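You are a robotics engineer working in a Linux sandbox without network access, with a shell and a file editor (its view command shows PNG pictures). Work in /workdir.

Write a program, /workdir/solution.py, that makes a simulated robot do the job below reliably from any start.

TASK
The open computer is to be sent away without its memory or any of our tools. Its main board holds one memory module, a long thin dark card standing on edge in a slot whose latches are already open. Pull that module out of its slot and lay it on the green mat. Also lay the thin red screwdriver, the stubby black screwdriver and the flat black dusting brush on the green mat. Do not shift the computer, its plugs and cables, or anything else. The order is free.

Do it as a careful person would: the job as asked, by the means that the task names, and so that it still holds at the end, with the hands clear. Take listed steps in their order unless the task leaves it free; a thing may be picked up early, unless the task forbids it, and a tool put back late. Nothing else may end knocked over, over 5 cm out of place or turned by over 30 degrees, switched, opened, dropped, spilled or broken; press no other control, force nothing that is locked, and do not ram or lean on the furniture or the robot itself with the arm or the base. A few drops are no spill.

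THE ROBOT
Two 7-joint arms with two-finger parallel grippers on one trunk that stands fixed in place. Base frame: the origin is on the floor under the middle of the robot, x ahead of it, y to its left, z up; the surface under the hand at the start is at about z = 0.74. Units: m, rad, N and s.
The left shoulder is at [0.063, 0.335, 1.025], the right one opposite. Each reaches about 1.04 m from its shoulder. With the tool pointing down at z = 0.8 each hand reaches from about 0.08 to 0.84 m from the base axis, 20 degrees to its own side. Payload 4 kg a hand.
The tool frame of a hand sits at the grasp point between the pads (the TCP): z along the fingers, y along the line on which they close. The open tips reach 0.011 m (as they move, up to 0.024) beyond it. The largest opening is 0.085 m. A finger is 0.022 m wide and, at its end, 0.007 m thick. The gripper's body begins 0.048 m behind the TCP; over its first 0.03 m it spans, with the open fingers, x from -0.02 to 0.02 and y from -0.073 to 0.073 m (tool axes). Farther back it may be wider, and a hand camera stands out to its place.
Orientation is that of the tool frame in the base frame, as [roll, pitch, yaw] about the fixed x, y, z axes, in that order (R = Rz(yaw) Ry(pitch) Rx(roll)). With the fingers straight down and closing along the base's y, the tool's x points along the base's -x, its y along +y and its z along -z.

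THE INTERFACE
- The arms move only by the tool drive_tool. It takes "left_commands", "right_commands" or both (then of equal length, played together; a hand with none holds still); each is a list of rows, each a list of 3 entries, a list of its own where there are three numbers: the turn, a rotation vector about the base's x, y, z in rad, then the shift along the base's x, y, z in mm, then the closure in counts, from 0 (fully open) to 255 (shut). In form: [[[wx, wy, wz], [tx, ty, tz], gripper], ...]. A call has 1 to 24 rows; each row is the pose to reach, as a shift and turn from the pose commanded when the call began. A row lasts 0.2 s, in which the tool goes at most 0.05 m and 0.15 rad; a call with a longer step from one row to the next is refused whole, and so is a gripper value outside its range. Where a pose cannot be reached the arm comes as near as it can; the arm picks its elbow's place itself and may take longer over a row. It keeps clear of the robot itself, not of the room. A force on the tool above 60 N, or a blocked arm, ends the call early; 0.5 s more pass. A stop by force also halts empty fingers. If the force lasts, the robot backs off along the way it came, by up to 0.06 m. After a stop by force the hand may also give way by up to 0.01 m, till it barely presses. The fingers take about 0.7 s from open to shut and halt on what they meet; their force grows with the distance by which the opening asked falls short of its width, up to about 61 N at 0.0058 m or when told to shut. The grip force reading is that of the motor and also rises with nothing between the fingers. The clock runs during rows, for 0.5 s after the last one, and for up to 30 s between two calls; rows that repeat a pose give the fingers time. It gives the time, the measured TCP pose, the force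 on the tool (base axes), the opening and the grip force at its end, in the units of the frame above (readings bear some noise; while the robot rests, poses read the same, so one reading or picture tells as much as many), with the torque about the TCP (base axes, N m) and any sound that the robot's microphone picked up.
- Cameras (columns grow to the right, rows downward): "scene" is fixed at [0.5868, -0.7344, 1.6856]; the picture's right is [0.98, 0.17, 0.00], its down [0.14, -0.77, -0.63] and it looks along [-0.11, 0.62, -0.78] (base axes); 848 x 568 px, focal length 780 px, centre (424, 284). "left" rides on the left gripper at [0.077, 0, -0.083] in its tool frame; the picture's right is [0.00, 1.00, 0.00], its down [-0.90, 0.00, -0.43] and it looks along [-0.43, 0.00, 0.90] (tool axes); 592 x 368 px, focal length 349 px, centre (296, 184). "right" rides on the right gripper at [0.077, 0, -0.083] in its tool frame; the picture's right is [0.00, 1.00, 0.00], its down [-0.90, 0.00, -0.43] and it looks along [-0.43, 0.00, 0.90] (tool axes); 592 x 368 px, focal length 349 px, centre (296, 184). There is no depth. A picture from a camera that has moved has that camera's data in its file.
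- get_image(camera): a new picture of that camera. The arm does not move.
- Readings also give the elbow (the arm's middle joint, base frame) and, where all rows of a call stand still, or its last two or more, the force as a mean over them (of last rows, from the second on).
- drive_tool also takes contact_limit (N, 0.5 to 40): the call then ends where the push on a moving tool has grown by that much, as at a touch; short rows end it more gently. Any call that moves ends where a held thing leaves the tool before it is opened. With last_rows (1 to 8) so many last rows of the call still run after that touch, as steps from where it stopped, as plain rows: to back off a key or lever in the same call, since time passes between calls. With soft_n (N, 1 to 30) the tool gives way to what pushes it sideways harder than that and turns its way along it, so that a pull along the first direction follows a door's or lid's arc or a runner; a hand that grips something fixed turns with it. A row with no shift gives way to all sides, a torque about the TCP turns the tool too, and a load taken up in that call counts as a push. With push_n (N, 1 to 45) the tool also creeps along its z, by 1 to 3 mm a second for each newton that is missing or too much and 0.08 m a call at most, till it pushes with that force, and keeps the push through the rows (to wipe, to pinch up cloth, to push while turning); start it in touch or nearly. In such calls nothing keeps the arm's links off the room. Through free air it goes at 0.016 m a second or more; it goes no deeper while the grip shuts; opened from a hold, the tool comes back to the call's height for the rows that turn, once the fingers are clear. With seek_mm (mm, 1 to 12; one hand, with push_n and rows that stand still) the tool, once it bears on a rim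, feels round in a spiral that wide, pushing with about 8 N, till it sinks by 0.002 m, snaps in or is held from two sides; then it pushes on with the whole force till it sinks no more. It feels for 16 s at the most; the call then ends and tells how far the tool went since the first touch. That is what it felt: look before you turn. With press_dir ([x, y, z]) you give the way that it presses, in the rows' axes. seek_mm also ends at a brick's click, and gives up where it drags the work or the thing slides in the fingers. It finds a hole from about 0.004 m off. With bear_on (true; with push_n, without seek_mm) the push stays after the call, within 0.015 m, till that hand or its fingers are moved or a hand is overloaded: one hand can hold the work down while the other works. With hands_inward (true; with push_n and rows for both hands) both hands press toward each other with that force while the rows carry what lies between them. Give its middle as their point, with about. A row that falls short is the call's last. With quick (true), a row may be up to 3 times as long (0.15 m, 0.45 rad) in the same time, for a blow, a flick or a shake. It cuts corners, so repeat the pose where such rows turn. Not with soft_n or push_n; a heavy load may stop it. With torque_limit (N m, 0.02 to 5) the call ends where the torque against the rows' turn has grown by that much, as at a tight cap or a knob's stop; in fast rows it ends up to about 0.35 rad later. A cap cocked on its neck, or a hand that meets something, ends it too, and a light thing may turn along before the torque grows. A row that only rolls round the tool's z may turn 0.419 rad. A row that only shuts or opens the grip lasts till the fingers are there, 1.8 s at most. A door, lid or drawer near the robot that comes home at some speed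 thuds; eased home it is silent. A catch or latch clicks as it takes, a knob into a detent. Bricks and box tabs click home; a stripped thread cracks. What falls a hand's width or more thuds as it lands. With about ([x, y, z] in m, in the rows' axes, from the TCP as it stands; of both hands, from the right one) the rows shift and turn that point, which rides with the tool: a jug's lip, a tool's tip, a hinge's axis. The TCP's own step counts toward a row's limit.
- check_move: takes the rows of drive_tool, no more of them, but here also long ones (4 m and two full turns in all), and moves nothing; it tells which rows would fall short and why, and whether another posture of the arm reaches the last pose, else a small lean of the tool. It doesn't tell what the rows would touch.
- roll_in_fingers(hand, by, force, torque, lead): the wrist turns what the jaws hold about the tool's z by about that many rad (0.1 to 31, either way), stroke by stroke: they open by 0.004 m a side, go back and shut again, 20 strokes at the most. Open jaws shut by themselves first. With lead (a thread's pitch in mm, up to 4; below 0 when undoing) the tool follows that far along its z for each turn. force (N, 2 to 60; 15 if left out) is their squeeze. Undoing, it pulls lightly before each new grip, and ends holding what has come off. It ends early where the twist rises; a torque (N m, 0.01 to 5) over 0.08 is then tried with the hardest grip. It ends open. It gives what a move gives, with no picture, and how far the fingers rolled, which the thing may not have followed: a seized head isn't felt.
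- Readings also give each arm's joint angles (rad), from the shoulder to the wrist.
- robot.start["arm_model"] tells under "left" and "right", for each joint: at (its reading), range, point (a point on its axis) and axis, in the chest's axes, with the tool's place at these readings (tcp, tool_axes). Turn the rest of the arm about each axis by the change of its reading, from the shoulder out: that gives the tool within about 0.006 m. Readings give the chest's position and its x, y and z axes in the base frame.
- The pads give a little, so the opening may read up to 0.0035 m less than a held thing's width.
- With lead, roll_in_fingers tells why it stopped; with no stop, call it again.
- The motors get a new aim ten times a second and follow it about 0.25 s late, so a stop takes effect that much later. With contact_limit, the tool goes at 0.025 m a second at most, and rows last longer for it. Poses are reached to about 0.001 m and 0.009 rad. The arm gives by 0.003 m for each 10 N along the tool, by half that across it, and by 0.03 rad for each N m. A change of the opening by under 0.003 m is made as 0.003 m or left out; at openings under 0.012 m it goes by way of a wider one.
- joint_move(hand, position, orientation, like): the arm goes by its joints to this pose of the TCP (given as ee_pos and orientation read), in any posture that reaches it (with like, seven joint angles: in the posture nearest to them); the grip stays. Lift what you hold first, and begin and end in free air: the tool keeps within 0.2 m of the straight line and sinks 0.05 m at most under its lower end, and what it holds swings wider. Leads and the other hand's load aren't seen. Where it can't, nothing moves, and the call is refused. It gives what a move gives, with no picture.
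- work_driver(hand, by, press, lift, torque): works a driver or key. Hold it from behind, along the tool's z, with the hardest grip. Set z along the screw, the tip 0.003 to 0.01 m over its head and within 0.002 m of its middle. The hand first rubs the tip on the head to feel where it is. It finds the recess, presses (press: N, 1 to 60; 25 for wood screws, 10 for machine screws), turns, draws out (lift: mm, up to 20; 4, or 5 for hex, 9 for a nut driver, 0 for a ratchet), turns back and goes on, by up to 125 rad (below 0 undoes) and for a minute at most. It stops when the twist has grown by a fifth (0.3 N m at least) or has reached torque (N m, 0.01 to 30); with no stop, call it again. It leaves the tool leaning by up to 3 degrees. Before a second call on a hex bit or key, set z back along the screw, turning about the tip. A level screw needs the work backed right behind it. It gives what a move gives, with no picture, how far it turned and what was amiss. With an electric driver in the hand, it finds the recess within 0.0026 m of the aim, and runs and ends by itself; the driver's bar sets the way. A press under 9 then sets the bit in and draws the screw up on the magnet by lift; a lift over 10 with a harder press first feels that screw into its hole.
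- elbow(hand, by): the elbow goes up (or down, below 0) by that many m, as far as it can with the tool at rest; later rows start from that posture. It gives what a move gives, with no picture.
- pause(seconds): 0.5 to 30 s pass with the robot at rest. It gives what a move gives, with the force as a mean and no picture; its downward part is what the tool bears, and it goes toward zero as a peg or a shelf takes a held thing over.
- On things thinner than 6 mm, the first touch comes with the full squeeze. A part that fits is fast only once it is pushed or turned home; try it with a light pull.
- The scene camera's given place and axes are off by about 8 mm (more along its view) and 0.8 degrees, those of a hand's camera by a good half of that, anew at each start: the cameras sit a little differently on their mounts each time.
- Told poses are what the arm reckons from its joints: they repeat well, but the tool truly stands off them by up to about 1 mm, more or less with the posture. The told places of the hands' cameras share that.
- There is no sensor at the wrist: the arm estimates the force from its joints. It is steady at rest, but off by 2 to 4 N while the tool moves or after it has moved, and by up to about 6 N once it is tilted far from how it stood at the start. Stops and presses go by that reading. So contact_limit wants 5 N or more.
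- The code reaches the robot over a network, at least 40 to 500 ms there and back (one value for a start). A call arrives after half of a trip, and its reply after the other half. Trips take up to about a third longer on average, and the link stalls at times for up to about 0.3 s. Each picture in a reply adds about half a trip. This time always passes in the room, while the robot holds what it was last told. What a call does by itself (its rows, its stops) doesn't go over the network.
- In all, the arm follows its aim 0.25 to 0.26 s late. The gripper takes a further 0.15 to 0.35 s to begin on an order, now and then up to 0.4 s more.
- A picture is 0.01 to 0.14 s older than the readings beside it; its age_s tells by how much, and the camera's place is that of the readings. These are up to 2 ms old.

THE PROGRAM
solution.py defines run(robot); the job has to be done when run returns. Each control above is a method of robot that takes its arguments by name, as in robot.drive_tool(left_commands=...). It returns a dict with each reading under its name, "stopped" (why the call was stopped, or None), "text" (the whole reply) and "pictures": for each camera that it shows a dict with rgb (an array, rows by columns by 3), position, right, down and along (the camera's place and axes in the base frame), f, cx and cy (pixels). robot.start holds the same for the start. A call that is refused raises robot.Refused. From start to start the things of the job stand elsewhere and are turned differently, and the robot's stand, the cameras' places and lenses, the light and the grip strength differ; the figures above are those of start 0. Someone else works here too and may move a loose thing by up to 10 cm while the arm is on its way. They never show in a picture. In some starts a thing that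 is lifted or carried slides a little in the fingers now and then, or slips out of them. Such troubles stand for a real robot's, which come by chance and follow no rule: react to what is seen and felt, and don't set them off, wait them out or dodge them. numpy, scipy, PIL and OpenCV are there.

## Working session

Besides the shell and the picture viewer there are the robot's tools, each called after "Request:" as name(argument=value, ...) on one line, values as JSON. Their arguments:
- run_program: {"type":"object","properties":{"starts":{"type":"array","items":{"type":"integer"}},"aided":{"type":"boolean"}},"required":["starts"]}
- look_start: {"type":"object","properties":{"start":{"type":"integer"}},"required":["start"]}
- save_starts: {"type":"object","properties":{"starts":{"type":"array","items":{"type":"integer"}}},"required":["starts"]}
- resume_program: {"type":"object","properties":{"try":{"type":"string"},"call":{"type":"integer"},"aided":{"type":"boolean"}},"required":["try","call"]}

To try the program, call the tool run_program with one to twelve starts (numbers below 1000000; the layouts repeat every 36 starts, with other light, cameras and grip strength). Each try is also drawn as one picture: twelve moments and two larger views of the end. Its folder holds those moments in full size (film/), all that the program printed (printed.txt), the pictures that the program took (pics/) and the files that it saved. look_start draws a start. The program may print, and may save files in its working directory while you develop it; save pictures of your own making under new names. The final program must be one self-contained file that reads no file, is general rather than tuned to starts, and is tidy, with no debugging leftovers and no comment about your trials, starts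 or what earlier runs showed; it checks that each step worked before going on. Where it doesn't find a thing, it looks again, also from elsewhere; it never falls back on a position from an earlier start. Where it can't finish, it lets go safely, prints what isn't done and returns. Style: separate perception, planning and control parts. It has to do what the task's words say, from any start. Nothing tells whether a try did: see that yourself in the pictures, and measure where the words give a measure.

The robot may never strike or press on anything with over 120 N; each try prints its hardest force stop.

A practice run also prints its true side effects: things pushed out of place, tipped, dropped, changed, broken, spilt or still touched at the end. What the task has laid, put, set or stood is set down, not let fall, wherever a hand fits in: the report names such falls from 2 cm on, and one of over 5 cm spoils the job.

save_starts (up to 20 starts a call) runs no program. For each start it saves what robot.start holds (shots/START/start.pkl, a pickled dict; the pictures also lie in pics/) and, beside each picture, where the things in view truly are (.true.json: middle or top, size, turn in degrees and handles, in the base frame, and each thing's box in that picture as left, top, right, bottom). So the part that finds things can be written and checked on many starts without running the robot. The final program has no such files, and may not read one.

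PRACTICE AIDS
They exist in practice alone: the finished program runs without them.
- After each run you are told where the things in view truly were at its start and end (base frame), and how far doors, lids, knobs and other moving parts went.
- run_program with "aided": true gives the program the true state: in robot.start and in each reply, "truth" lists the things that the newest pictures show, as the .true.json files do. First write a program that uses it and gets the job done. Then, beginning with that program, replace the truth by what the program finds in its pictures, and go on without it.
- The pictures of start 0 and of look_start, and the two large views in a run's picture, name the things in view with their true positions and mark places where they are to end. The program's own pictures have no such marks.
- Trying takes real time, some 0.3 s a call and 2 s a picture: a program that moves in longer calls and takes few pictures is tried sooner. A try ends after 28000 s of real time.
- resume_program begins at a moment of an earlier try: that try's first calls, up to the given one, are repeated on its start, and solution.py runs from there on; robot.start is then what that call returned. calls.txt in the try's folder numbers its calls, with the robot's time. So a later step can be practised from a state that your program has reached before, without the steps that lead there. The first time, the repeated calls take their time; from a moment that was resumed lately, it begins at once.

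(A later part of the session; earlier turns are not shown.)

```bash
cd /workdir; cat src/30_find.py
```

```text
# ======================================================================
# Perception: finding the things
# ======================================================================

Sighting = namedtuple("Sighting", "score pose")


def ranked(sightings):
    return sorted(sightings, key=lambda sighting: -sighting.score)


def area_around(point, radius):
    return tuple((middle - radius, middle + radius) for middle in point[:2])


def place_stencil(grid, levels, maps_at, spots, weights, turns, count):
    """The level poses at which weighted spots gather the most from some kinds of maps, the best first.

    Spots are complex numbers x + iy.  For each kind, maps_at gives a stack of maps, one for each level asked;
    weights has the spots' weights, and turns how often these go round in the complex plane as the stencil does.
    """
    radius = int(np.abs(spots).max() / grid.cell + 1)
    size = [fft.next_fast_len(n + radius) for n in grid.shape]
    best, best_z, best_yaw = np.zeros((3,) + grid.shape, np.float32)
    for some in np.array_split(levels, 1 + len(levels) * best.size // 600_000):
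        spectra = fft.fft2(np.asarray(maps_at(grid, some), np.complex64), size)
        for yaw in np.linspace(0, 2 * np.pi, 4 * radius, endpoint=False):
            spin = np.exp(1j * yaw)
            cells = np.round(spots * spin / grid.cell)
            product = 0
            for spectrum, weight, times in zip(spectra, weights, turns):
                stencil = np.zeros(size, np.complex64)
                np.add.at(stencil, (cells.imag.astype(int), cells.real.astype(int)), weight * spin ** times)
                product += spectrum * fft.fft2(stencil).conj()
            gathered = fft.ifft2(product).real[:, :grid.shape[0], :grid.shape[1]]
            most = gathered.max(axis=0)
            better = most > best
            best[better], best_z[better], best_yaw[better] = most[better], some[gathered[:, better].argmax(axis=0)], yaw
    rows, columns = np.nonzero((best == ndimage.maximum_filter(best, 9)) & (best > 0.05))
    return [Sighting(best[cell], Pose(grid.points(*cell, best_z[cell]), turn(best_yaw[cell] * UP)))
            for cell in sorted(zip(rows, columns), key=lambda cell: -best[cell])[:count]]


def edge_terms(view, shade, points, ahead, aside):
    """The direction of an edge at each point and its doubled direction, which is the same from either side.

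    Both are complex numbers in the axes of the two steps, and near size 1 as the edge gets distinct.
    """
    first, second = (sample(shade, view.project(points + step)) - sample(shade, view.project(points - step))
                     for step in (ahead, aside))
    contrasts = np.moveaxis(first + 1j * second, -1, 0)
    size = np.sqrt(sum(np.abs(contrasts) ** 2)) + 1e-6
    return np.array([contrasts[0], sum(contrasts ** 2) / size]) / (size + 1)


class Outline:
    """Finds a lying thing by the borders of its patches in one or more views."""

    def __init__(self, shape, views):
        self.shape, self.views = shape, views
        self.shades = [np.minimum(view.tone() @ shape.tints.T, shape.lightest) for view in views]
        self.spots, self.normals, darkness = map(np.concatenate, zip(*map(self.border, shape.patches)))
        doubled = self.normals ** 2
        grain = np.average(doubled.real, weights=1.001 - np.abs(darkness))  # taken out, or any stripes would fit
        self.weights = np.array([darkness, (1 - np.abs(darkness)) * (1 - grain / doubled) / (1 - grain ** 2)])
        along, across = self.spots.real, self.spots.imag
        self.depths = shape.half_thickness(along)
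        if shape.round:
            self.depths = np.sqrt(np.maximum(self.depths ** 2 - across ** 2, 0))
            self.tapers = (self.depths < 0.0005) * self.normals.real / (self.normals.imag + 1e-9)
        self.on_top = shape.holds(np.column_stack([along, across, 0 * along]), -0.0005) & (not shape.round)

    def border(self, patch):
        """Spots round a patch and their outward directions, as complex numbers, and the patch's darkness."""
        along = np.linspace(patch.start, patch.end, 200) / 1000
        near, far = (along + 1j * side * self.shape.half_width(along) for side in patch.sides)
        loop = np.concatenate([near, far[::-1], near[:1]])
        way = np.concatenate([[0], np.cumsum(np.abs(np.diff(loop)))])
        marks = np.arange(0.001, way[-1] - 0.001, 0.0025)
        tangents = np.interp(marks + 0.0005, way, loop) - np.interp(marks - 0.0005, way, loop)
        return np.interp(marks, way, loop), -1j * tangents / np.abs(tangents), np.full(len(marks), patch.darkness)

    def edges(self, view, positions, axes):
        """The borders as a view sees them in each of several poses: points, outward and sideways directions."""
        along, across, through = np.moveaxis(axes[:, None], -1, 0)
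        if self.shape.round:
            sight = (positions - view.position)[:, None]
            across = unit(np.cross(along, sight))
            through = np.cross(along, across)
            grazing = self.spots.imag + self.tapers * ((sight * along).sum(axis=-1) + self.spots.real)
            lean = np.clip(-grazing / (sight * through).sum(axis=-1), -0.85, 0.85)[..., None]
            across = np.sqrt(1 - lean ** 2) * across + lean * through
        offsets, outward, sideways = (flat.real[:, None] * along + flat.imag[:, None] * across
                                      for flat in (self.spots, self.normals, 1j * self.normals))
        points = positions[:, None] + offsets
        upper = self.on_top | (((points - view.position) * outward).sum(axis=-1) > 0)
        return points + np.where(upper, self.depths, -self.depths)[..., None] * through, outward, sideways

    def scores(self, positions, axes, gap):
        """For each pose, how well the views show its borders, up to 1."""
        total, seen = np.zeros((2, len(positions), len(self.spots)))
        probes = Pose(positions[0], axes[0]).out(self.shape.body(0.015))
        for view, shade in zip(self.views, self.shades):
            if view.sees(probes).any():
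                points, outward, sideways = self.edges(view, positions, axes)
                step = max(gap, norm(positions[0] - view.position) / view.f)
                terms = edge_terms(view, shade, points, step * outward, step * sideways)
                visible = view.sees(points)
                total += visible * (terms * self.weights[:, None].conj()).real.sum(axis=0)
                seen += visible
        return (total / np.maximum(seen, min(len(self.views), 2.5))).mean(axis=1)

    def score(self, pose):
        return self.scores(pose.position[None], pose.axes[None], 0.0012)[0]

    def refine(self, pose, free=(1, 1, 1, 1, 1, 1)):
        """The best fit near a pose; free tells which of x, y, depth, heading, slope and roll may change."""
        swing, roll = 1 / np.abs(self.spots).max(), 0 if self.shape.round else 50
        sight = unit(sum(unit(pose.position - view.position) * (0.01 + view.sees(pose.position)) for view in self.views))
        shifts = np.array([(1, 0, 0), (0, 1, 0), sight])
        random = np.random.default_rng(0)
        for flat, deep in np.geomspace((0.003, 0.005), (0.0001, 0.0008), 20):
            steps = random.normal(size=(24, 6)) * (flat, flat, deep, flat * swing, deep * swing, deep * roll) * free
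            steps = np.concatenate([np.zeros((1, 6)), steps, -steps])
            hinges = np.array([UP, unit(np.cross(UP, pose.axes[:, 0])), pose.axes[:, 0]])

            def moved(by):
                return Pose(pose.position + by[..., :3] @ shifts, turn(by[..., 3:] @ hinges) @ pose.axes)

            positions, axes = moved(steps)
            off_level = np.minimum(np.abs(axes[:, 2, :2]), 0.2).sum(axis=1)
            scores = self.scores(positions, axes, max(flat, 0.001)) - 0.15 * off_level
            pose = moved(steps[np.argsort(-scores)[:5]].mean(axis=0))
        return Sighting(self.score(pose), pose)

    def fit(self, rough):
        """Refine a level pose; a flat thing that looks promising is also tried leaning to either side."""
        fits = [self.refine(rough)]
        if not self.shape.round and 0.35 < fits[0].score < 0.7:
            fits += [self.refine(Pose(fits[0].pose.position, rough.axes @ turn((roll, 0, 0)))) for roll in (-0.7, 0.7)]
        return ranked(fits)[0]

    def confirms(self, pose):
        """Whether the thing lies in this pose, going by the part of it that the first view can see."""
        fit = self.refine(pose, free=(1, 1, 0, 1, 0, 0))
        visible = self.views[0].sees(self.edges(self.views[0], pose.position[None], pose.axes[None])[0]).mean()
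        shift = pose.into(fit.pose.position)
        return visible < 0.2 or (fit.score > 0.35 * visible and abs(shift[0]) < 0.008 and abs(shift[1]) < 0.004)

    def edge_maps(self, grid, levels):
        """Both edge terms over a grid at each level, averaged over the views."""
        total = np.zeros((len(levels),) + grid.shape + (4,), np.float32)
        seen = np.zeros(total.shape[:3], np.float32)
        for view, shade in zip(self.views, self.shades):
            points = view.at_height(np.indices(view.size).T, levels.mean())
            terms = edge_terms(view, cv2.GaussianBlur(shade, (0, 0), 1.2), points, *grid.cell * np.eye(3)[:2])
            parts = cv2.merge([*terms.real, *terms.imag])
            for k, z in enumerate(levels):
                visible = grid.rectify(view, view.clear * (view.hidden_below < z), z)
                cv2.accumulate(grid.rectify(view, parts, z), total[k], visible)
                seen[k] += visible
        return np.moveaxis(total[..., :2] + 1j * total[..., 2:], -1, 0) / np.maximum(seen, 3)

    def search(self, area, count=8):
        """The likeliest places of the thing in an area, the best first."""
        levels = np.arange(BENCH_Z + self.shape.thickness / 2, TOP_Z - 0.015, 0.007)
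        weights = self.weights * [self.normals, self.normals ** 2] / len(self.spots)
        rough = place_stencil(Grid(area, 0.003), levels, self.edge_maps, self.spots, weights, (1, 2), count)
        return ranked(self.fit(found.pose) for found in rough)


def standing_modules(cloud, views, area, count=6):
    """Memory modules on edge, the likeliest first: thin level ridges a little above the bench."""
    def tops_at(grid, levels):
        tops = np.zeros(grid.shape)
        np.maximum.at(tops, grid.cells(cloud), cloud[:, 2])
        return [[np.abs(tops - z) < 0.003 for z in levels]]

    levels = np.arange(BENCH_Z + 0.03, BENCH_Z + 0.08, 0.003)
    line = np.linspace(*MODULE.stations, 45)
    spots = np.concatenate([line, line + 0.009j, line - 0.009j])
    weights = np.repeat([1, -0.6, -0.6], len(line)) / len(line)
    rough = place_stencil(Grid(area, 0.003), levels, tops_at, spots, [weights], [0], count)
    return ranked(fit_module(cloud, views, found.pose) for found in rough)


def fit_module(cloud, views, edge):
    """A standing module from a rough pose of its top edge, which cloud and pictures both have to bear out."""
    cloud = cloud[norm(cloud - edge.position, axis=1) < 0.15]
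    for _ in range(2):
        ridge = fit_ridge(cloud, edge)
        clarity, edge = fit_light_line(views, ridge.pose)
    upright = edge.axes @ turn((np.pi / 2, 0, 0))
    return Sighting((clarity * ridge.score) ** 2, Pose(edge.position - MODULE.half_widths[0] * UP, upright))


def fit_ridge(cloud, edge):
    """Draw a level edge onto the points near it; the score tells how well they make a ridge of the module's length."""
    half, score = MODULE.stations[-1], 0.0
    bins = np.arange(-0.12, 0.12, 0.002)
    pattern = np.repeat([-0.04, 1 / 67, -0.04], [6, 67, 6])
    for _ in range(3):
        points = edge.into(cloud)
        along, across, up = points[(np.abs(points[:, 1:]) < (0.007, 0.004)).all(axis=1)].T
        inner = np.abs(along) < half - 0.01
        if inner.sum() > 30:
            slope, offset = np.polyfit(along[inner], across[inner], 1)
            on_line = np.abs(across - offset - slope * along) < 0.003
            fits = ndimage.correlate1d(np.minimum(np.histogram(along[on_line], bins)[0] / 6, 1), pattern, mode="constant")
            score, middle = fits.max(), bins[fits.argmax()] + 0.001
            edge = Pose(edge.out(np.array([middle, offset + slope * middle, np.median(up[inner])])),
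                        edge.axes @ turn(slope * UP))
    return Sighting(score, edge)


def fit_light_line(views, edge):
    """Shift and turn an edge onto the fine light or blue-green line that the views show along it."""
    stations = np.linspace(*MODULE.stations, 100)
    offsets, slopes, along = np.meshgrid(np.arange(-0.009, 0.009, 0.00025), np.linspace(-0.04, 0.04, 17), stations,
                                         indexing="ij")
    points = edge.out(np.stack([along, offsets + slopes * along, 0 * along], axis=-1))
    seen = np.array([view.sees(edge.position + stations[:, None] * edge.axes[:, 0]) for view in views])
    shares = seen / np.maximum(seen.sum(axis=0), 3)
    strips = sum(share[:, None] * sample(view.tone(), view.project(points)) for view, share in zip(views, shares))
    strips = strips @ np.transpose([(0.33, 0.33, 0.33), (-1, 1, 1)])
    lighter = np.maximum(strips[8:-8] - np.maximum(strips[:-16], strips[16:]), 0).max(axis=-1)
    scores = (lighter / (lighter + 0.01)).mean(axis=-1)
    best = np.unravel_index(scores.argmax(), scores.shape) + (0,)
    return Sighting(scores.max(), Pose(edge.position + offsets[8:-8][best] * edge.axes[:, 1],
                                       edge.axes @ turn(slopes[best] * UP)))


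class Bench:
    """All that the cameras have found out: the relief, the mat and where the things were last seen."""
    SURE, WORTH_A_LOOK = 0.45, 0.3

    def __init__(self):
        self.relief, self.mat = Relief(), Mat()
        self.first_views = []
        self.first_seen, self.last_seen = {}, {}

    def note(self, shape, pose):
        self.first_seen.setdefault(shape, pose)
        self.last_seen[shape] = pose

    def find(self, shape, views, area, least):
        """Poses in which the views show the thing with at least this score, the likeliest first."""
        found = standing_modules(self.relief.cloud, views, area) if shape is MODULE else []
        if shape is not MODULE or shape in self.first_seen:
            found += [one for one in Outline(shape, views).search(area) if not self.is_other(shape, one)]
        return [one.pose for one in ranked(found) if one.score > least]

    def is_other(self, shape, sighting):
        """Whether a sighting is another of the things, or a look-alike that has lain there all along."""
        score, pose = sighting
        body = pose.out(shape.body())
        if any(other.holds(place.into(body), 0.004).mean() > 0.4
               for other, place in self.last_seen.items() if other is not shape):
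            return True
        elsewhere = norm(pose.position - self.first_seen.get(shape, pose).position) > 0.02
        return elsewhere and Outline(shape, self.first_views).score(pose) > 0.6 * score
```

```bash
cd /workdir; cat src/40_plan.py src/50_arm.py
```

```text
# ======================================================================
# Planning
# ======================================================================

Grasp = namedtuple("Grasp", "cost pose thing pitch width opening depth by_faces")
Plan = namedtuple("Plan", "cost side grasp release laid carry_z")
LAY_OVER = np.radians(45)
HOVER_Z = TOP_Z + 0.045
FARTHEST_VIEW = 0.72
WIRES_Z = BENCH_Z + 0.11  # narrow ridges below this height are taken for wires, which bend aside


def heading_and_lean(axes):
    """Tool axes split into the heading of an upright hand and the rotation vector that leans it."""
    lean = unit(np.cross(-UP, axes[:, 2])) * np.arccos(np.clip(-axes[2, 2], -1, 1))
    return bearing(turn(-lean) @ axes[:, 0]), lean


class Reach:
    """What an arm can do with its elbow up."""
    LONGEST, SHORTEST, WRIST_BEND, WRIST_TWIST = 0.718, 0.29, 1.95, np.radians(145)

    def __init__(self, shoulder):
        self.shoulder = shoulder

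    def joints(self, positions, axes):
        """The places of the elbow and the wrist."""
        wrist = positions - WRIST_TO_TCP * axes[:, 2]
        span = norm(wrist - self.shoulder, axis=-1, keepdims=True)
        out = (wrist - self.shoulder) / span
        along = np.minimum((span ** 2 + UPPER_ARM ** 2 - FOREARM ** 2) / (2 * span), UPPER_ARM)
        rise = unit(UP - out * out[..., 2:]) * np.sqrt(UPPER_ARM ** 2 - along ** 2)
        return self.shoulder + out * along + rise, wrist

    def twist(self, positions, axes):
        """The hand's heading against the arm's: it cannot pass half a turn."""
        return wrap(heading_and_lean(axes)[0] - bearing(self.joints(positions, axes)[1] - self.shoulder))

    def allows(self, positions, axes):
        elbow, wrist = self.joints(positions, axes)
        span = norm(wrist - self.shoulder, axis=-1)
        return ((span < self.LONGEST) & (span > self.SHORTEST) & (wrist[..., 0] > self.shoulder[0] + 0.12)
                & (unit(wrist - elbow) @ axes[:, 2] > np.cos(self.WRIST_BEND))
                & (np.abs(self.twist(positions, axes)) < self.WRIST_TWIST))

    def within(self, pose):
        """The pose, drawn in level towards the shoulder if it lies beyond the arm's length."""
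        out = self.joints(*pose)[1] - self.shoulder
        excess = norm(out[:2]) - np.sqrt(max((self.LONGEST + 0.006) ** 2 - out[2] ** 2, 0))
        return pose.shifted(-max(excess, 0) * level(bearing(out)))

    def between(self, start, goal, step):
        """Poses along a straight line, turning the way that the wrist allows."""
        (heading, lean), (goal_heading, goal_lean) = heading_and_lean(start.axes), heading_and_lean(goal.axes)
        twist = self.twist(*goal) - self.twist(*start)
        swing = twist + wrap(goal_heading - heading - twist)
        count = max(norm(goal.position - start.position) / step, (abs(swing) + norm(goal_lean - lean)) / 0.13)
        return [Pose(start.position + t * (goal.position - start.position),
                     turn(lean + t * (goal_lean - lean)) @ hand_axes(heading + t * swing))
                for t in np.linspace(0, 1, int(count) + 2)[1:]]


def viewpoint(camera_position, axes):
    return Pose(camera_position - axes @ CAMERA_AT, axes)


def survey_poses(outward):
    """Hand poses that overlook one half of the bench, turned in many ways so that they calibrate the camera."""
    spots = [(0.36, 0.30, 1.27, -80, 15), (0.46, 0.34, 1.26, -40, 25), (0.58, 0.30, 1.24, 0, 20),
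             (0.64, 0.33, 1.24, -10, 38), (0.62, 0.18, 1.22, 0, 30), (0.62, 0.08, 1.23, -5, 40),
             (0.55, 0.08, 1.27, -20, 20), (0.42, 0.04, 1.28, -10, 10), (0.35, 0.08, 1.26, -60, 20),
             (0.36, 0.16, 1.22, 70, 25), (0.50, 0.20, 1.15, 40, 10)]
    return [viewpoint(np.array([x, outward * y, z]), hand_axes(outward * np.radians(heading), np.radians(pitch)))
            for x, y, z, heading, pitch in spots]


def inspection(reach, heights, target, distance, swing):
    """A cost and four hand poses for stereo of a target, as squarely above it as the arm and the relief allow."""
    heading = bearing(target - reach.shoulder) + swing
    height = max(distance, HOVER_Z + 0.095 - target[2])
    square = 0.12 * height * np.array([(-1, -1, 0), (1, -1, 0), (1, 1, 0), (-1, 1, 0)])
    middles = np.array(list(itertools.product(np.arange(-0.4, 0.3, 0.02), np.arange(-0.3, 0.31, 0.02), [height])))
    sights = middles[:, None] + square
    rays = target + sights[:, :, None] * np.arange(0.045, 0.2, 0.005)[:, None] / height
    blocked = (ndimage.maximum_filter(heights, 9)[Relief.GRID.cells(rays)] > rays[..., 2]).any(axis=2)
    costs = norm(middles[:, :2], axis=1) + 0.07 * blocked.sum(axis=1)
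    for k, pitch in itertools.product(np.argsort(costs), np.radians((20, 28))):
        lean = unit(np.cross(UP, middles[k])) * np.arctan2(norm(middles[k, :2]), height)
        positions, axes = viewpoint(target + sights[k], turn(lean) @ hand_axes(heading, pitch))
        if target[0] + middles[k, 0] < FARTHEST_VIEW and reach.allows(positions, axes).all():
            return costs[k], [Pose(position, axes) for position in positions]
    return np.inf, []


@functools.lru_cache(maxsize=None)
def hand_points(opening, width):
    """Points on the hand's surface, close together on the fingertips and where they sweep to shut on this width."""
    tip = tip_reach(opening)
    swept = [((-0.011, 0.011), sorted((side * width, side * opening)), (tip - 0.01, tip)) for side in (-0.5, 0.5)]
    points = []
    for box in finger_boxes(opening) + swept + HAND_BOXES:
        spacing = 0.003 if box[2][1] > 0 else 0.007 if box[2][0] > -0.1 else 0.012
        ticks = [np.linspace(low, high, int((high - low) / spacing) + 2) for low, high in box]
        block = np.stack(np.meshgrid(*ticks, indexing="ij"), axis=-1)
        skin = np.zeros(block.shape[:3], bool)
        skin[:, :, -1] = skin[[0, -1], ::2, ::2] = skin[::2, [0, -1], ::2] = True
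        points.append(block[skin])
    return np.concatenate(points)


def seated(shape, thing):
    """Whether the thing stands upright in a slot rather than lies loose."""
    return shape is MODULE and abs(thing.axes[2, 1]) > 0.98


def grasp_options(shape, thing):
    """All ways to put the fingers round a thing; the plainer one is, the less it costs."""
    along = thing.axes[:, 0]
    rolls, skews = ([0], [0]) if seated(shape, thing) else (np.radians(range(-45, 46, 15)), np.radians((0, -25, 25)))
    pitches = np.radians(range(-45, 46, 5))
    pitching = turn(np.outer(pitches, (0, 1, 0)))
    for x, roll, skew, (station, breadth) in itertools.product((along, -along), rolls, skews, shape.grips):
        y = unit(np.cross(x, UP))
        square = np.column_stack([x, y, np.cross(x, y)]) @ turn((roll, 0, 0))
        shares = np.eye(2) if shape.round else np.abs(square[:, 1:].T @ thing.axes[:, 1:])
        width, height = np.round(shares @ (breadth, shape.thickness), 4)
        by_faces = shares[0, 1] > shares[0, 0]
        depth = min(height, 0.015 if by_faces else 0.028)
        grip, skewing = thing.position + station * along, turn(skew * square[:, 2])
        settled = Pose(grip - station * skewing @ along, skewing @ thing.axes)
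        awkward = 40 * abs(station - shape.grips[0, 0]) + 9 * abs(skew) + 6 * shares.min()
        slacks = ((0.007, 0.0), (0.013, 0.6)) if by_faces else ((0.018, 0.0), (0.009, 0.6), (0.004, 3.0))
        for pitch, axes in zip(pitches, skewing @ square @ pitching):
            lean = np.arccos(min(-axes[2, 2], 1))
            tips = grip + (depth - height / 2 - 0.011 * abs(np.sin(pitch))) * square[:, 2]
            pose = Pose(tips - axes[:, 2] * tip_reach(width), axes)
            for slack, tightness in slacks if lean < np.radians(55) else ():
                opening = round((width + 0.022 * abs(np.sin(skew))) / np.cos(skew) + slack, 3)
                yield Grasp(awkward + tightness + 3 * abs(pitch) + 2 * lean,
                            pose, settled, pitch, width, opening, depth, by_faces)


def likeness(first, second):
    """How alike two poses of the hand are, from 0 to 1."""
    return np.exp(-(norm(first.position - second.position) / 0.02) ** 2 - (norm(first.axes - second.axes) / 0.8) ** 2)


class Planner:
    """Chooses grasps, places and ways from the relief and the mat as they are known now."""

    def __init__(self, bench, reaches):
        self.reaches = reaches
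        self.grid = bench.relief.GRID
        self.heights = bench.relief.heights()
        without_wires = np.where(self.heights > WIRES_Z, self.heights, ndimage.grey_opening(self.heights, 9))
        self.layers = [ndimage.minimum_filter(without_wires, 3), without_wires]
        self.layers += [ndimage.maximum_filter(self.heights, size) for size in (3, 7)]
        self.under_arm = ndimage.maximum_filter(self.heights, 45)
        self.mat, self.room = bench.mat, bench.mat.room()

    def crowding(self, points):
        """A cost for how many of these points lie in or close beside the relief, and for how deep in it they go."""
        cells = self.grid.cells(points)
        core, *depths = (heights[cells] - points[..., 2] for heights in self.layers)
        inside, touching, beside = (np.clip((depth - 0.003) / 0.005, 0, 1).sum(axis=-1) for depth in depths)
        deep = np.partition(core, -4)[..., -4]
        return 10 * np.log1p(0.02 * inside + 0.005 * touching + 0.001 * beside) + 500 * np.maximum(deep - 0.008, 0)

    def arm_fits(self, side, positions, axes):
        reach = self.reaches[side]
        elbow, wrist = reach.joints(positions, axes)
        links = np.stack([elbow + t * (wrist - elbow) for t in np.linspace(0, 1, 5)])
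        clear = (links[..., 2] - self.under_arm[self.grid.cells(links)] > 0.075).all(axis=0)
        return reach.allows(positions, axes) & clear

    def top_near(self, start, goal, radius):
        """The height of the highest thing within a radius of a straight way."""
        rows, columns = self.grid.cells(np.array([start, goal]))
        way = np.zeros(self.grid.shape, np.uint8)
        cv2.line(way, (columns[0], rows[0]), (columns[1], rows[1]), 1, int(2 * radius / self.grid.cell))
        return float(self.heights[way > 0].max())

    def grasps(self, shape, thing, failed):
        """Ways to take the thing, the best first; crowded ones and those like a failed one count as worse."""
        rated = []
        for number, grasp in enumerate(sorted(grasp_options(shape, thing), key=lambda option: option.cost)):
            while rated and rated[0][0] < grasp.cost:
                yield heapq.heappop(rated)[2]
            cost = (grasp.cost + self.crowding(grasp.pose.out(hand_points(grasp.opening, grasp.width)))
                    + sum((1.5 + 0.4 * old.cost) * likeness(old.pose, grasp.pose) for old in failed))
            heapq.heappush(rated, (cost, number, grasp._replace(cost=cost)))
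        yield from (grasp for _, _, grasp in sorted(rated))

    def release(self, side, shape, grasp):
        """The best place on the mat for a thing held so: cost, the hand's pose and the thing's; or None."""
        rows, columns = np.nonzero(self.room[::4, ::4] > 0.012)
        spots = self.grid.points(4 * rows, 4 * columns, Mat.TOP)
        held = grasp.pose.into(grasp.thing.out(shape.body(0.008)))
        middle = grasp.pose.into(grasp.thing.position)
        hand = hand_points(grasp.opening, grasp.width)[::5]
        others = [reach.shoulder for name, reach in self.reaches.items() if name != side]
        best = None
        for heading, roll in itertools.product(np.radians(np.arange(-180, 180, 15)),
                                               (LAY_OVER, -LAY_OVER) if grasp.by_faces else (0.0,)):
            axes = hand_axes(heading, grasp.pitch, roll)
            offset = -(axes @ middle) * (1, 1, 0) - (held @ axes[2]).min() * UP
            positions = spots + offset
            fits = self.arm_fits(side, positions, axes) & self.reaches[side].allows(positions + 0.08 * UP, axes)
            if not fits.any():
                continue
            flat = turn(bearing(axes @ grasp.pose.axes.T @ grasp.thing.axes[:, 0]) * UP)
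            around = offset + hand @ axes.T
            footprint = np.concatenate([shape.body(0.008) @ flat.T, around[around[:, 2] < 0.02]])
            room = self.room[self.grid.cells(spots[fits, None] + footprint[:len(held)])].min(axis=1)
            finger_room = self.room[self.grid.cells(spots[fits, None] + footprint)].min(axis=1)
            cost = (60 * np.maximum(0.025 - room, 0) + 60 * np.maximum(0.012 - finger_room, 0) + 1e3 * (room < 0.007)
                    + 40 * self.mat.off_centre(spots[fits, None] + footprint[:len(held)]).max(axis=1)
                    + 5 * self.crowding(spots[fits, None] + around)
                    + 0.15 * np.abs(self.reaches[side].twist(positions[fits], axes) - self.reaches[side].twist(*grasp.pose))
                    + 2 * norm(spots[fits] - self.reaches[side].shoulder, axis=1)
                    - 2 * norm(spots[fits] - others[0], axis=1))
            k = cost.argmin()
            if cost[k] < 20 and (best is None or cost[k] < best[0]):
                best = (cost[k], Pose(positions[fits][k], axes), Pose(spots[fits][k] + shape.thickness / 2 * UP, flat))
        return best

    def plan(self, shape, thing, handicaps, failed, limit):
        """The best way to bring the thing to the mat, or None; handicaps names the arms and their extra costs."""
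        best, tried = None, set()
        for grasp in self.grasps(shape, thing, failed):
            if grasp.cost > limit or (best and len(tried) > 20):
                break
            ends = np.array([grasp.pose.position, grasp.pose.at_height(HOVER_Z - 0.01).position])
            for side, handicap in handicaps.items():
                kind = (side, grasp.pitch, grasp.pose.axes[:, 0] @ thing.axes[:, 0] > 0)
                if kind in tried or grasp.cost + handicap > limit or not self.arm_fits(side, ends, grasp.pose.axes).all():
                    continue
                tried.add(kind)
                release = self.release(side, shape, grasp)
                if release and (best is None or grasp.cost + handicap + release[0] < best.cost):
                    carry_z = self.top_near(grasp.pose.position, release[1].position, 0.13) + 0.085
                    best = Plan(grasp.cost + handicap + release[0], side, grasp, *release[1:], carry_z)
                    limit = min(limit, best.cost + 0.6)
        return best


# ======================================================================
# Control: one arm
# ======================================================================

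GENTLE, FIRM = 6, 25


class Setback(Exception):
    """A step has not worked out."""


class Arm:
    """Moves one arm, works its gripper and takes its camera's pictures."""

    def __init__(self, robot, side):
        self.robot, self.side = robot, side
        self.reading = robot.start
        self.aim = self.pose
        self.closure = self.counts(self.opening)
        self.mount = np.zeros(6)
        shoulder = np.array(robot.start["arm_model"][side]["point"][1]) + robot.start["chest position"]
        self.reach = Reach(shoulder)
        self.outward = np.sign(shoulder[1])
        self.rest = Pose(np.array([0.33, 0.55 * self.outward, 1.12]), hand_axes(0.6 * self.outward))

    def read(self, name):
        return np.array(self.reading[f"{self.side}_{name}"], float)

    @property
    def pose(self):
        return Pose(self.read("ee_pos"), Rotation.from_euler("xyz", self.read("orientation")).as_matrix())

    @property
    def opening(self):
        return float(self.read("opening"))

    @property
    def holding(self):
        return self.closure == self.counts(0) and self.opening > 0.0008

    @staticmethod
    def counts(opening):
        return int(np.clip(round(255 * (1 - opening / FULL_OPENING)), 0, 255))

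    def drive(self, poses, **options):
        """Play poses as rows; returns why the robot stopped short, or None."""
        for first in range(0, len(poses), 24):
            part = poses[first:first + 24]
            rows = [[Rotation.from_matrix(pose.axes @ self.aim.axes.T).as_rotvec().tolist(),
                     (1000 * (pose.position - self.aim.position)).tolist(), self.closure] for pose in part]
            self.reading = self.robot.drive_tool(**{f"{self.side}_commands": rows}, **options)
            self.aim = part[-1]
            relaxed = norm(self.read("ft_force")) < 7
            if self.reading["stopped"] or (relaxed and norm(self.pose.position - self.aim.position) > 0.01):
                self.aim = self.pose
                return self.reading["stopped"] or "the arm fell short"
            if relaxed:
                drift = Rotation.from_matrix(self.pose.axes @ self.aim.axes.T).as_rotvec()
                self.aim = Pose(0.6 * self.aim.position + 0.4 * self.pose.position, turn(0.4 * drift) @ self.aim.axes)
        return None

    def way(self, goals, step):
        goals = [self.reach.within(goal) for goal in goals]
        return [pose for start, goal in zip([self.aim] + goals, goals) for pose in self.reach.between(start, goal, step)]

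    def move(self, *goals, step=0.04):
        stopped = self.drive(self.way(goals, step))
        if stopped:
            raise Setback(stopped)

    def travel(self, goal):
        """Go to a pose in free air, rising above everything on the bench first."""
        self.move(*([self.aim.at_height(HOVER_Z)] if self.aim.position[2] < HOVER_Z - 0.015 else []), goal)

    def touch(self, goal, force=GENTLE):
        """Go slowly towards a pose; True if something was met on the way."""
        return self.drive(self.way([goal], 0.004), contact_limit=force) is not None

    def set_opening(self, opening):
        if self.counts(opening) != self.closure:
            self.closure = self.counts(opening)
            self.drive([self.aim] * 2)

    def raise_elbow(self):
        sag = self.reach.joints(*self.pose)[0][2] - self.read("elbow")[2]
        if sag > 0.02:
            with suppress(self.robot.Refused):
                self.reading = self.robot.elbow(hand=self.side, by=float(sag))

    def unfold(self):
        """Go to the resting pose by the joints, into the plain posture with the elbow up."""
        position, axes = self.rest
        swing, twist = bearing(position - self.reach.shoulder), self.reach.twist(position, axes)
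        like = [float(-self.outward * swing), 0.1, 0.0, 1.5, 0.0, 1.5, float(-self.outward * twist)]
        try:
            self.reading = self.robot.joint_move(hand=self.side, position=position.tolist(), like=like,
                                                 orientation=Rotation.from_matrix(axes).as_euler("xyz").tolist())
            self.aim = self.pose
        except self.robot.Refused:
            self.travel(self.rest)

    def look(self):
        return View(self.robot.get_image(camera=self.side)["pictures"][self.side], self.opening, self.mount)

    def look_from(self, poses):
        views = []
        for pose in poses:
            self.travel(pose)
            self.set_opening(FULL_OPENING)
            views.append(self.look())
        return views
```

```bash
cd /workdir; cat src/60_job.py; cat dev/mk dev/mkres
```

```text
# ======================================================================
# Control: picking up and laying down
# ======================================================================

def take(arm, shape, thing, grasp, wary):
    """Go down round the thing, grip it and draw it up a little; when wary, see on the way that it is still there."""
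    def check():
        if wary and not seated(shape, thing) and not Outline(shape, [arm.look()]).confirms(thing):
            raise Setback("it is no longer seen where it was")

    arm.travel(grasp.pose.at_height(HOVER_Z))
    arm.set_opening(grasp.opening)
    arm.raise_elbow()
    if arm.touch(grasp.pose.shifted(0.045 * UP), force=10):
        raise Setback("the hand met something on its way down")
    check()
    to_the_ground = 0.0 if shape.round or grasp.by_faces else 0.005
    past_wires = GENTLE if seated(shape, thing) else float(np.clip(2 * grasp.cost, GENTLE, FIRM))
    if arm.touch(grasp.pose.shifted(-to_the_ground * UP), force=past_wires):
        arm.move(arm.aim.shifted((0.0005 + tip_reach(grasp.width) - tip_reach(grasp.opening)) * UP))
    if arm.pose.position[2] > grasp.pose.position[2] + max(0.006, 0.6 * grasp.depth):
        raise Setback("the hand met something on its way down")
    check()
    arm.set_opening(0)
    least, most = (0.6 * grasp.width, grasp.width) if shape.round else (0.5 * shape.thickness, shape.grips[0, 1])
    if not least < arm.opening < min(most + 0.005, grasp.opening):
        found = arm.opening
        arm.set_opening(grasp.opening)
        raise Setback(f"the fingers shut to {1000 * found:.0f} mm")
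    if seated(shape, thing):
        arm.move(arm.aim.shifted(0.03 * UP), step=0.003)
    elif arm.touch(arm.aim.shifted(0.03 * UP), force=15) and arm.holding:
        raise Setback("it is caught on something")


def carry(arm, plan):
    """Bring the thing over its place."""
    def move(goal, step):
        if not arm.holding:
            raise Setback("it has slipped out of the fingers")
        arm.move(goal, step=step)

    move(arm.aim.at_height(plan.carry_z), 0.02)
    move(plan.release.at_height(plan.carry_z), 0.025)
    arm.raise_elbow()
    move(plan.release.shifted(0.04 * UP), 0.025)


def set_down(arm, floor, grasp):
    """Lower the hand towards a pose till the thing rests, let go and draw back."""
    arm.touch(floor)
    if not arm.holding:
        raise Setback("it has slipped out of the fingers")
    arm.set_opening(arm.opening + (0.009 if grasp.by_faces else grasp.opening - grasp.width))
    closing = arm.aim.axes[:, 1]
    if grasp.by_faces and abs(closing[2]) > 0.3:
        from_under_it = -np.sign(closing[2]) * level(bearing(closing))
        arm.move(arm.aim.shifted(0.025 * from_under_it + 0.002 * UP), step=0.003)
    arm.move(arm.aim.shifted(0.04 * UP), step=0.01)


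# ======================================================================
# Control: the job
# ======================================================================

class Job:
    """Works through the things with one arm at a time, while the other rests at the side."""
    THINGS = (BRUSH, STUBBY, RED, MODULE)
    GRASP_LIMITS = (15, 35, 60)  # one for each round: tight spots wait till the other things are out of the way
    ATTEMPTS = 6
    CLOSE, FAR = 0.21, 0.38

    def __init__(self, robot):
        self.arms = {side: Arm(robot, side) for side in ("left", "right")}
        self.setbacks = (Setback, robot.Refused)
        self.arm = None
        self.bench = Bench()
        self.done = set()
        self.failed = {shape: [] for shape in self.THINGS}

    def use(self, arm):
        if self.arm not in (None, arm):
            self.arm.travel(self.arm.rest)
        self.arm = arm
        return arm

    def survey(self):
        """Look over the whole bench with each hand; this also calibrates their cameras."""
        everything = []
        for arm in self.arms.values():
            views = self.use(arm).look_from(survey_poses(arm.outward))
            if not arm.mount.any():
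                mount = calibrate_mount(views)
                if mount is None:
                    raise Setback(f"the {arm.side} camera shows too little to be calibrated")
                arm.mount = mount
                for view in views:
                    view.set_mount(mount)
            everything += views
        self.bench.relief.update(everything, 0.004)
        self.bench.mat.update(everything)
        self.bench.first_views = self.bench.first_views or everything
        return everything

    def inspect(self, target, distance, swing=0.0):
        """Stereo views of a target; the other arm takes them only if it gets a clearly better look."""
        heights = self.bench.relief.heights()
        options = {arm: inspection(arm.reach, heights, target, distance, swing) for arm in self.arms.values()}
        arm = min(options, key=lambda arm: options[arm][0] + 0.05 * (arm is not self.arm))
        views = self.use(arm).look_from(options[arm][1])
        if views:
            self.bench.relief.update(views, 0.012 * distance)
            if self.bench.mat.lies_under(target) and self.bench.mat.lies_under(views[0].position):
                self.bench.mat.update(views)
        return views

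    def look_for(self, shape, spot, distance, least, swing=0.0):
        views = self.inspect(spot, distance, swing)
        return self.bench.find(shape, views, area_around(spot, 0.8 * distance), least) if views else []

    def leads(self, shape, hint):
        """Spots where the thing may lie; looks farther afield as they run out."""
        def anywhere(views):
            return self.bench.find(shape, views, BENCH_AREA, Bench.WORTH_A_LOOK)

        if hint is None:
            yield from (pose.position for pose in anywhere(self.bench.first_views or self.survey())[:3])
        else:
            yield hint
            yield from (pose.position for pose in self.look_for(shape, hint, self.FAR, Bench.WORTH_A_LOOK, 0.8)[:2])
        yield from (pose.position for pose in anywhere(self.survey())[:4])

    def locate(self, shape, hint):
        """The thing's pose from a close look centred on it, or None if it is nowhere to be seen."""
        for spot in self.leads(shape, hint):
            found = self.look_for(shape, spot, self.CLOSE, Bench.SURE)
            if found and norm(found[0].position - spot) > 0.03:
                found = self.look_for(shape, found[0].position, self.CLOSE, Bench.SURE)
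            if found:
                self.bench.note(shape, found[0])
                return found[0]
        return None

    def fetch(self, shape, limit):
        """Bring one thing to the mat, again if need be, till it is seen lying well there."""
        mat = self.bench.mat
        hint = self.bench.last_seen[shape].position if shape in self.bench.last_seen else None
        failed, tried_at, laid, changed_hands = self.failed[shape], None, False, False
        for attempt in itertools.count():
            thing = self.locate(shape, hint)
            if thing is None:
                raise Setback("it is nowhere to be seen")
            if mat.bears(shape, thing) and (laid or not mat.off_centre(thing.position)):
                break
            hint = thing.position
            self.bench.relief.remove(shape, thing)
            planner = Planner(self.bench, {side: arm.reach for side, arm in self.arms.items()})
            handicaps = {side: (arm is not self.arm) * (5 if changed_hands else 0.5) for side, arm in self.arms.items()}
            plan = planner.plan(shape, thing, handicaps, failed, limit) if attempt < self.ATTEMPTS else None
            if plan is None:
                if mat.bears(shape, thing):
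                    break
                raise Setback("no way to bring it to the mat has been found")
            changed_hands = plan.side != self.arm.side
            arm = self.use(self.arms[plan.side])
            if changed_hands:
                continue
            try:
                take(arm, shape, thing, plan.grasp, tried_at is None or norm(tried_at - hint) > 0.003)
                carry(arm, plan)
                set_down(arm, plan.release.shifted(-0.02 * UP), plan.grasp)
                hint, laid = plan.laid.position, True
            except self.setbacks as setback:
                print(f"{shape.name}: {setback}")
                failed.append(plan.grasp)
                tried_at, laid = hint, False
                if arm.holding:
                    set_down(arm, arm.aim.at_height(BENCH_Z), plan.grasp)
                hint = self.bench.relief.ground(arm.pose.out(plan.grasp.pose.into(thing.position)))
        mat.cover(shape, thing)

    def review(self):
        """Look at the mat once more and take back what no longer lies as it was laid."""
        places = {shape: self.bench.last_seen[shape] for shape in self.done}
        views = self.inspect(np.mean([pose.position for pose in places.values()], axis=0), self.FAR)
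        self.done = {shape for shape, pose in places.items()
                     if views and Outline(shape, views).refine(pose).score > Bench.SURE}

    def work(self):
        for arm in self.arms.values():
            arm.unfold()
        for limit in self.GRASP_LIMITS:
            due = [shape for shape in self.THINGS if shape not in self.done]
            for shape in due:
                try:
                    self.fetch(shape, limit)
                    self.done.add(shape)
                except self.setbacks as setback:
                    print(f"{shape.name}: {setback}")
            if limit < max(self.GRASP_LIMITS) and self.done.intersection(due):
                self.review()
        self.use(None)


def run(robot):
    job = Job(robot)
    try:
        job.work()
    except job.setbacks as setback:
        print(f"Stopped: {setback}")
    for shape in job.THINGS:
        print(f"The {shape.name} lies on the mat." if shape in job.done else
              f"NOT DONE: the {shape.name} has not been seen on the mat.")
#!/bin/bash
cd /workdir
case $1 in
 final) cat src/*.py > solution.py;;
 res) cat src/*.py dev/spy.py dev/resume.py > solution.py;;
 spy) cat src/*.py dev/spy.py > solution.py;;
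 *) cat src/*.py dev/spy.py > solution.py; echo "DROP=($1,)" >> solution.py; cat dev/slip.py >> solution.py;;
esac
python -c "import solution"
#!/bin/bash
cd /workdir/dev; ./par mkres.py "$@"; python -c "
import json; a=json.load(open('cases0.json')); a.update(json.load(open('cases1.json'))); json.dump(a,open('cases.json','w'))"
```

```bash
cd /workdir; cat dev/spy.py dev/slip.py dev/resume.py dev/probe.py; cat dev/lg dev/ll dev/lb; dev/mk spy; ls runs | tail -40
```

```text
# ---- development wrapper: logs calls and saves pictures
import pickle, time, traceback
class Spy:
    def __init__(s,r): s.r=r; s.start=r.start; s.Refused=r.Refused; s.pics=[]; s.last=r.start; s.truth={t['name']:t for t in r.start.get('truth',[])}; s.log=open('log.txt','w'); s.tag=''
    def say(s,*a): print(*a,file=s.log); s.log.flush()
    def __getattr__(s,n):
        def f(**k):
            try: r=getattr(s.r,n)(**k)
            except s.Refused as e: s.say('REFUSED',n,e); raise
            if n=='get_image':
                c=k['camera']; p=dict(r['pictures'][c]); p['cam']=c; p['opening']=s.last.get(c+'_opening'); p['truth']=r.get('truth'); p['tag']=s.tag
                p['rgb']=cv2.imencode('.png',p['rgb'])[1]; s.pics.append(p); s.say('  pic',len(s.pics)-1,c)
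                for t in r.get('truth') or []:
                    o=s.truth.get(t['name'])
                    if any(w in t['name'] for w in('four giga','screwdriver','brush')) and (o is None or norm(np.array(o['centre'])-t['centre'])>0.0015 or abs(o['tilt']-t['tilt'])>1): s.say('    TRUTH',t['name'],t['centre'],t['yaw'],t['tilt'],t['foot_top_z'])
                    s.truth[t['name']]=t
            elif n!='check_move':
                s.last=r; h=k.get('hand') or ('left' if 'left_commands' in k else 'right')
                ex={a:b for a,b in r.items() if not a.startswith(('left_','right_','chest','stopped')) and 'joints allow' not in a and a not in('text','time','truth','pictures')}
                s.say(' ',r['time'],n[:5],h[0],r[h+'_ee_pos'],'F',r[h+'_ft_force'],'op',r[h+'_opening'],r[h+'_gripper_force'],'q',np.round(r[h+'_joint angles'],1).tolist(),{a:b for a,b in k.items() if a in('contact_limit','by','push_n','soft_n')} or '',(r['stopped'] or '')[:70],ex or '')
            return r
        return f
def _fmt(p): return f"{p.position.round(4).tolist()} yaw {np.degrees(bearing(p.axes[:,0])):.0f} sl {np.degrees(np.arcsin(p.axes[2,0])):.0f} r {np.degrees(np.arcsin(p.axes[2,1]*0.99999)):.0f}"
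def _wrap(owner,name,before=None,after=None):
    f=getattr(owner,name) if owner else globals()[name]
    def g(*a,**k):
        if before: before(*a,**k)
        r=f(*a,**k)
        if after: after(r,*a,**k)
        return r
    setattr(owner,name,g) if owner else globals().__setitem__(name,g)
def _tag(t): SPY.tag=t; SPY.say('--',t)
_wrap(Job,'survey',lambda j:_tag('resurvey' if j.bench.first_views else 'survey'),lambda r,j:SPY.say('mounts',[(1000*a.mount).round(1).tolist() for a in j.arms.values()],'mat',j.bench.mat.middle.round(3),round(j.bench.mat.radius,3)))
_wrap(Job,'fetch',lambda j,s,*a:SPY.say('=====',s.name))
_wrap(Job,'review',lambda j:_tag('review'),lambda r,j:SPY.say('reviewed',len(j.done)))
_wrap(Job,'look_for',lambda j,s,p,d,*a:_tag(('close ' if d<0.3 else 'far ')+s.name))
_wrap(Outline,'search',None,lambda r,o,*a:SPY.say('search',' | '.join(f'{x.score:.2f} {_fmt(x.pose)}' for x in r[:3])))
_wrap(Outline,'confirms',None,lambda r,o,p:SPY.say('confirms',r,round(o.score(p),2)))
_wrap(None,'standing_modules',None,lambda r,*a:SPY.say('standing',' | '.join(f'{x.score:.2f} {_fmt(x.pose)}' for x in r[:3])))
_wrap(Bench,'note',lambda b,s,p:SPY.say('located',s.name,_fmt(p)))
def _gfmt(P,t,g):
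    hp=hand_points(g.opening,g.width); pts=g.pose.out(hp); d=P.layers[0][P.grid.cells(pts)]-pts[:,2]; k=np.argsort(d)[-4]; i=lambda v,m=1000:','.join(str(round(m*x)) for x in v)
    return f"cost {g.cost:.1f} crowd {P.crowding(pts):.1f} deep {1000*d[k]:.0f}@{i(hp[k])} at {i(t.into(g.pose.position))} z{g.pose.position[2]:.3f} Z {i(g.pose.axes[:,2],100)} Y {i(g.pose.axes[:,1],100)} op {i([g.opening,g.width])}{' F' if g.by_faces else ''}"
def _planned(p,pl,s,t,*a):
    line='plan '+(f'{p.side[0]} {p.cost:.1f} {_gfmt(pl,t,p.grasp)}' if p else 'None'); SPY.say(line)
    with open('plans.pk','ab') as f: pickle.dump(dict(shape=s.name,thing=tuple(t),pic=len(SPY.pics)-1,line=line,heights=pl.heights,mat=pl.mat.__dict__,cloud=None),f)
_wrap(Planner,'plan',None,_planned)
_wrap(None,'take',lambda a,s,*x:_tag('pick '+s.name))
_wrap(None,'carry',lambda *x:SPY.say('-- carry'))
_wrap(None,'set_down',lambda *x:SPY.say('-- set down'))
_run=run
def run(robot):
    global print, SPY
    SPY=s=Spy(robot); _p=__builtins__['print'] if isinstance(__builtins__,dict) else __builtins__.print
    def print(*a,**k):
        _p(*a,**k)
        if 'file' not in k: _p('>>',*a,file=s.log)
    t=time.process_time()
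    try: _run(s)
    finally: pickle.dump(s.pics,open('pics.pkl','wb')); s.say('cpu',time.process_time()-t)

# ---- development experiment: open the fingers once during each thing's first carry
_carry=carry; _dropped=set(); _shape=[None]; Job.GRASP_LIMITS=(60,); Job.ATTEMPTS=8; Job.THINGS=DROP
_wrap(Job,'fetch',lambda j,s,*a:_shape.__setitem__(0,s))
def carry(a,plan):
    s=_shape[0]; robot=a.robot
    if s in _dropped or s not in DROP: return _carry(a,plan)
    _dropped.add(s); rng=np.random.default_rng(int(robot.start['pictures']['scene']['rgb'].sum())+len(_dropped))
    u=rng.random(); early,mid={MODULE:(0.2,0.7),RED:(0.2,0.5),STUBBY:(0.1,0.3),BRUSH:(0.05,0.15)}[s]
    if u>early: a.move(a.aim.at_height(plan.carry_z if u>mid else rng.uniform(a.aim.position[2],plan.carry_z)),step=0.02)
    if u>mid:
        w=a.way([plan.release.at_height(plan.carry_z)],0.025); n=1+int(len(w)*rng.uniform(0,0.9)); w=w[:n+3]; c=a.closure; a.closure=a.counts(a.opening+0.012)
        rows=[[Rotation.from_matrix(p.axes@a.aim.axes.T).as_rotvec().tolist(),(1000*(p.position-a.aim.position)).tolist(),c if i<n-1 else a.closure] for i,p in enumerate(w)][:24]
        a.reading=robot.drive_tool(**{a.side+'_commands':rows}); a.aim=a.pose; a.drive([a.aim]*2)
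    else: a.set_opening(a.opening+0.012)
    a.set_opening(0)
    raise Setback('TEST DROP')

# ---- development: go on from a moment of an earlier try
import json,sys
def _run(robot):
    name,sh,hint=json.load(open('/workdir/dev/cases.json'))[str(round(robot.start['left_joint angles'][0]*0+CASE(robot)))]
    sh=globals()[sh]; P=[p for p in pickle.load(open(f'/workdir/runs/{name}/pics.pkl','rb')) if p['tag']=='survey']; m=pickle.load(open(f'/workdir/runs/{name}/mounts.pkl','rb'))
    SPY.pics+=P; pickle.dump(m,open('mounts.pkl','wb'))
    V=[View(dict(p,rgb=cv2.imdecode(p['rgb'],1)),p['opening'],m[p['cam']]) for p in P]
    j=Job(robot); b=j.bench; b.relief.cloud=np.load(f'/workdir/runs/{name}/cloud2.npy'); b.relief.shade(V); b.mat.update(V); b.first_views=V
    for s,a in j.arms.items(): a.mount=m[s]
    j.arm=max(j.arms.values(),key=lambda a:norm(a.pose.position-a.rest.position))
    first=Pose(*map(np.array,hint[0])); b.note(sh,first); b.relief.remove(sh,first); b.last_seen[sh]=Pose(np.array(hint[1]),first.axes)
    print(name,'TEST DROP'); j.ATTEMPTS=8
    try: j.fetch(sh,60); print('OK')
    except Setback as e: print(e)
def CASE(robot):
    T=[int(k) for k in json.load(open('/workdir/dev/cases.json'))]; return min(T,key=lambda t:abs(t-10*robot.start['time']))

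def run(robot):
    L,A=Arm(robot,'left'),Arm(robot,'right'); L.travel(L.rest); A.travel(Pose(np.array([0.46,-0.2,0.99]),hand_axes(-np.pi/2))); ims=[]
    def truth():
        r=robot.get_image(camera=A.side); t=[t for t in r['truth'] if t['name'].startswith('four')]; ims.append(r['pictures'][A.side]['rgb'][150:,150:440,::-1])
        return t[0] if t else None
    A.travel(A.aim.at_height(0.92)); A.set_opening(0.05)
    for st,pitch,roll,op,dx,deep in VARS:
        A.set_opening(0.05); t=truth(); c=np.array(t['centre']); yaw=np.radians((t['yaw']+90)%180); al=level(yaw); ims.pop()
        ax=hand_axes(yaw+np.pi,np.radians(-pitch),np.radians(roll))
        at=lambda dz,o,dx=dx: Pose(c+st/1000*al+dz*UP+(dx/1000,0,0)-ax[:,2]*tip_reach(o),ax)
        A.travel(at(0,0).at_height(HOVER_Z)); A.set_opening(0.004); A.raise_elbow()
        tip=lambda: ((A.pose.out(np.array([0,0,tip_reach(A.opening)]))-c-st/1000*al)*1000).round(1).tolist()
        rep=lambda n: f" {n}{'!' if A.reading['stopped'] else ''} {tip()} F{A.read('ft_force').round().astype(int).tolist()} T{A.read('wrist_torque').round(1).tolist()} op{1000*A.opening:.1f}"+(' CLICK' if A.reading.get('heard') else '')
        s=f'{st,pitch,roll,op,dx,deep} {t["centre"]} {t["yaw"]} {t["tilt"]}\n  '
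        A.move(at(0.07,0),step=0.02)
        A.touch(at(0.008,0.004),20); A.set_opening(op/1000); s+=rep('open')
        A.touch(at(-deep/1000,0.03),35); s+=rep('low'); t=truth(); s+=f" tilt {t and t['tilt']}"
        A.set_opening(0); s+=rep('shut')+f" g{A.read('gripper_force')}"; truth()
        A.touch(A.pose.shifted(0.012*UP),40); t=truth(); s+=f' LIFT {t and t["centre"]} {A.opening}'
        A.touch(A.aim.shifted(-0.008*UP),8); A.set_opening(op/1000-0.003)
        print(s); A.move(A.aim.shifted(0.06*UP),step=0.005); A.move(A.aim.at_height(0.93),step=0.02)
    cv2.imwrite('/workdir/dev/a.png',cv2.resize((255*(np.vstack([np.hstack(ims[k:k+3]) for k in range(0,len(ims),3)])/255)**.65).astype(np.uint8),None,fx=1.3,fy=1.3))
VARS=[(42,10,15,29,4,6),(42,10,8,38,0,10),(48,15,8,38,0,10),(42,10,15,29,4,8)]
#!/bin/bash
# brief log
grep -v "^  pic\|^  [0-9]" /workdir/runs/$1/log.txt | cut -c1-${2:-170}
#!/bin/bash
grep -v "^  pic" /workdir/runs/$1/log.txt | sed 's/ q \[[^]]*\]//' | cut -c1-${2:-170}
#!/bin/bash
# briefest log: from the first loss on
awk '/TEST DROP|left the tool/{on=1} !on{next} /TRUTH/{sub(/ *TRUTH [a-z ]*/,"TRUE "); print} /^located/{sub(/located [a-z ]*/,"seen "); l=$0} /^plan/{p=$0} /^-- pick/{print l; print "  "p} /^plan None/{print l; print} /^  [0-9].*(stopped|hand\))/{sub(/ q \[[^]]*\]/,""); sub(/ stopped.*/,""); sub(/^ *[0-9.]* drive/,"     "); print} /^>>/{if($0!~/met something/)print substr($0,1,70)}' /workdir/runs/$1/log.txt
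007_start8
008_start42
008_start43
008_start44
008_start45
008_start46
008_start47
008_start48
008_start49
008_start50
008_start51
008_start52
008_start55
009_start73
009_start75
010_start72
010_start74
010_start76
010_start77
010_start78
010_start79
010_start81
010_start82
010_start83
010_start84
011_start108
011_start109
011_start110
011_start85
011_start86
011_start87
011_start88
011_start89
011_start90
011_start91
012_start108
013_start88
014_start91
015_start88
016_start88
```

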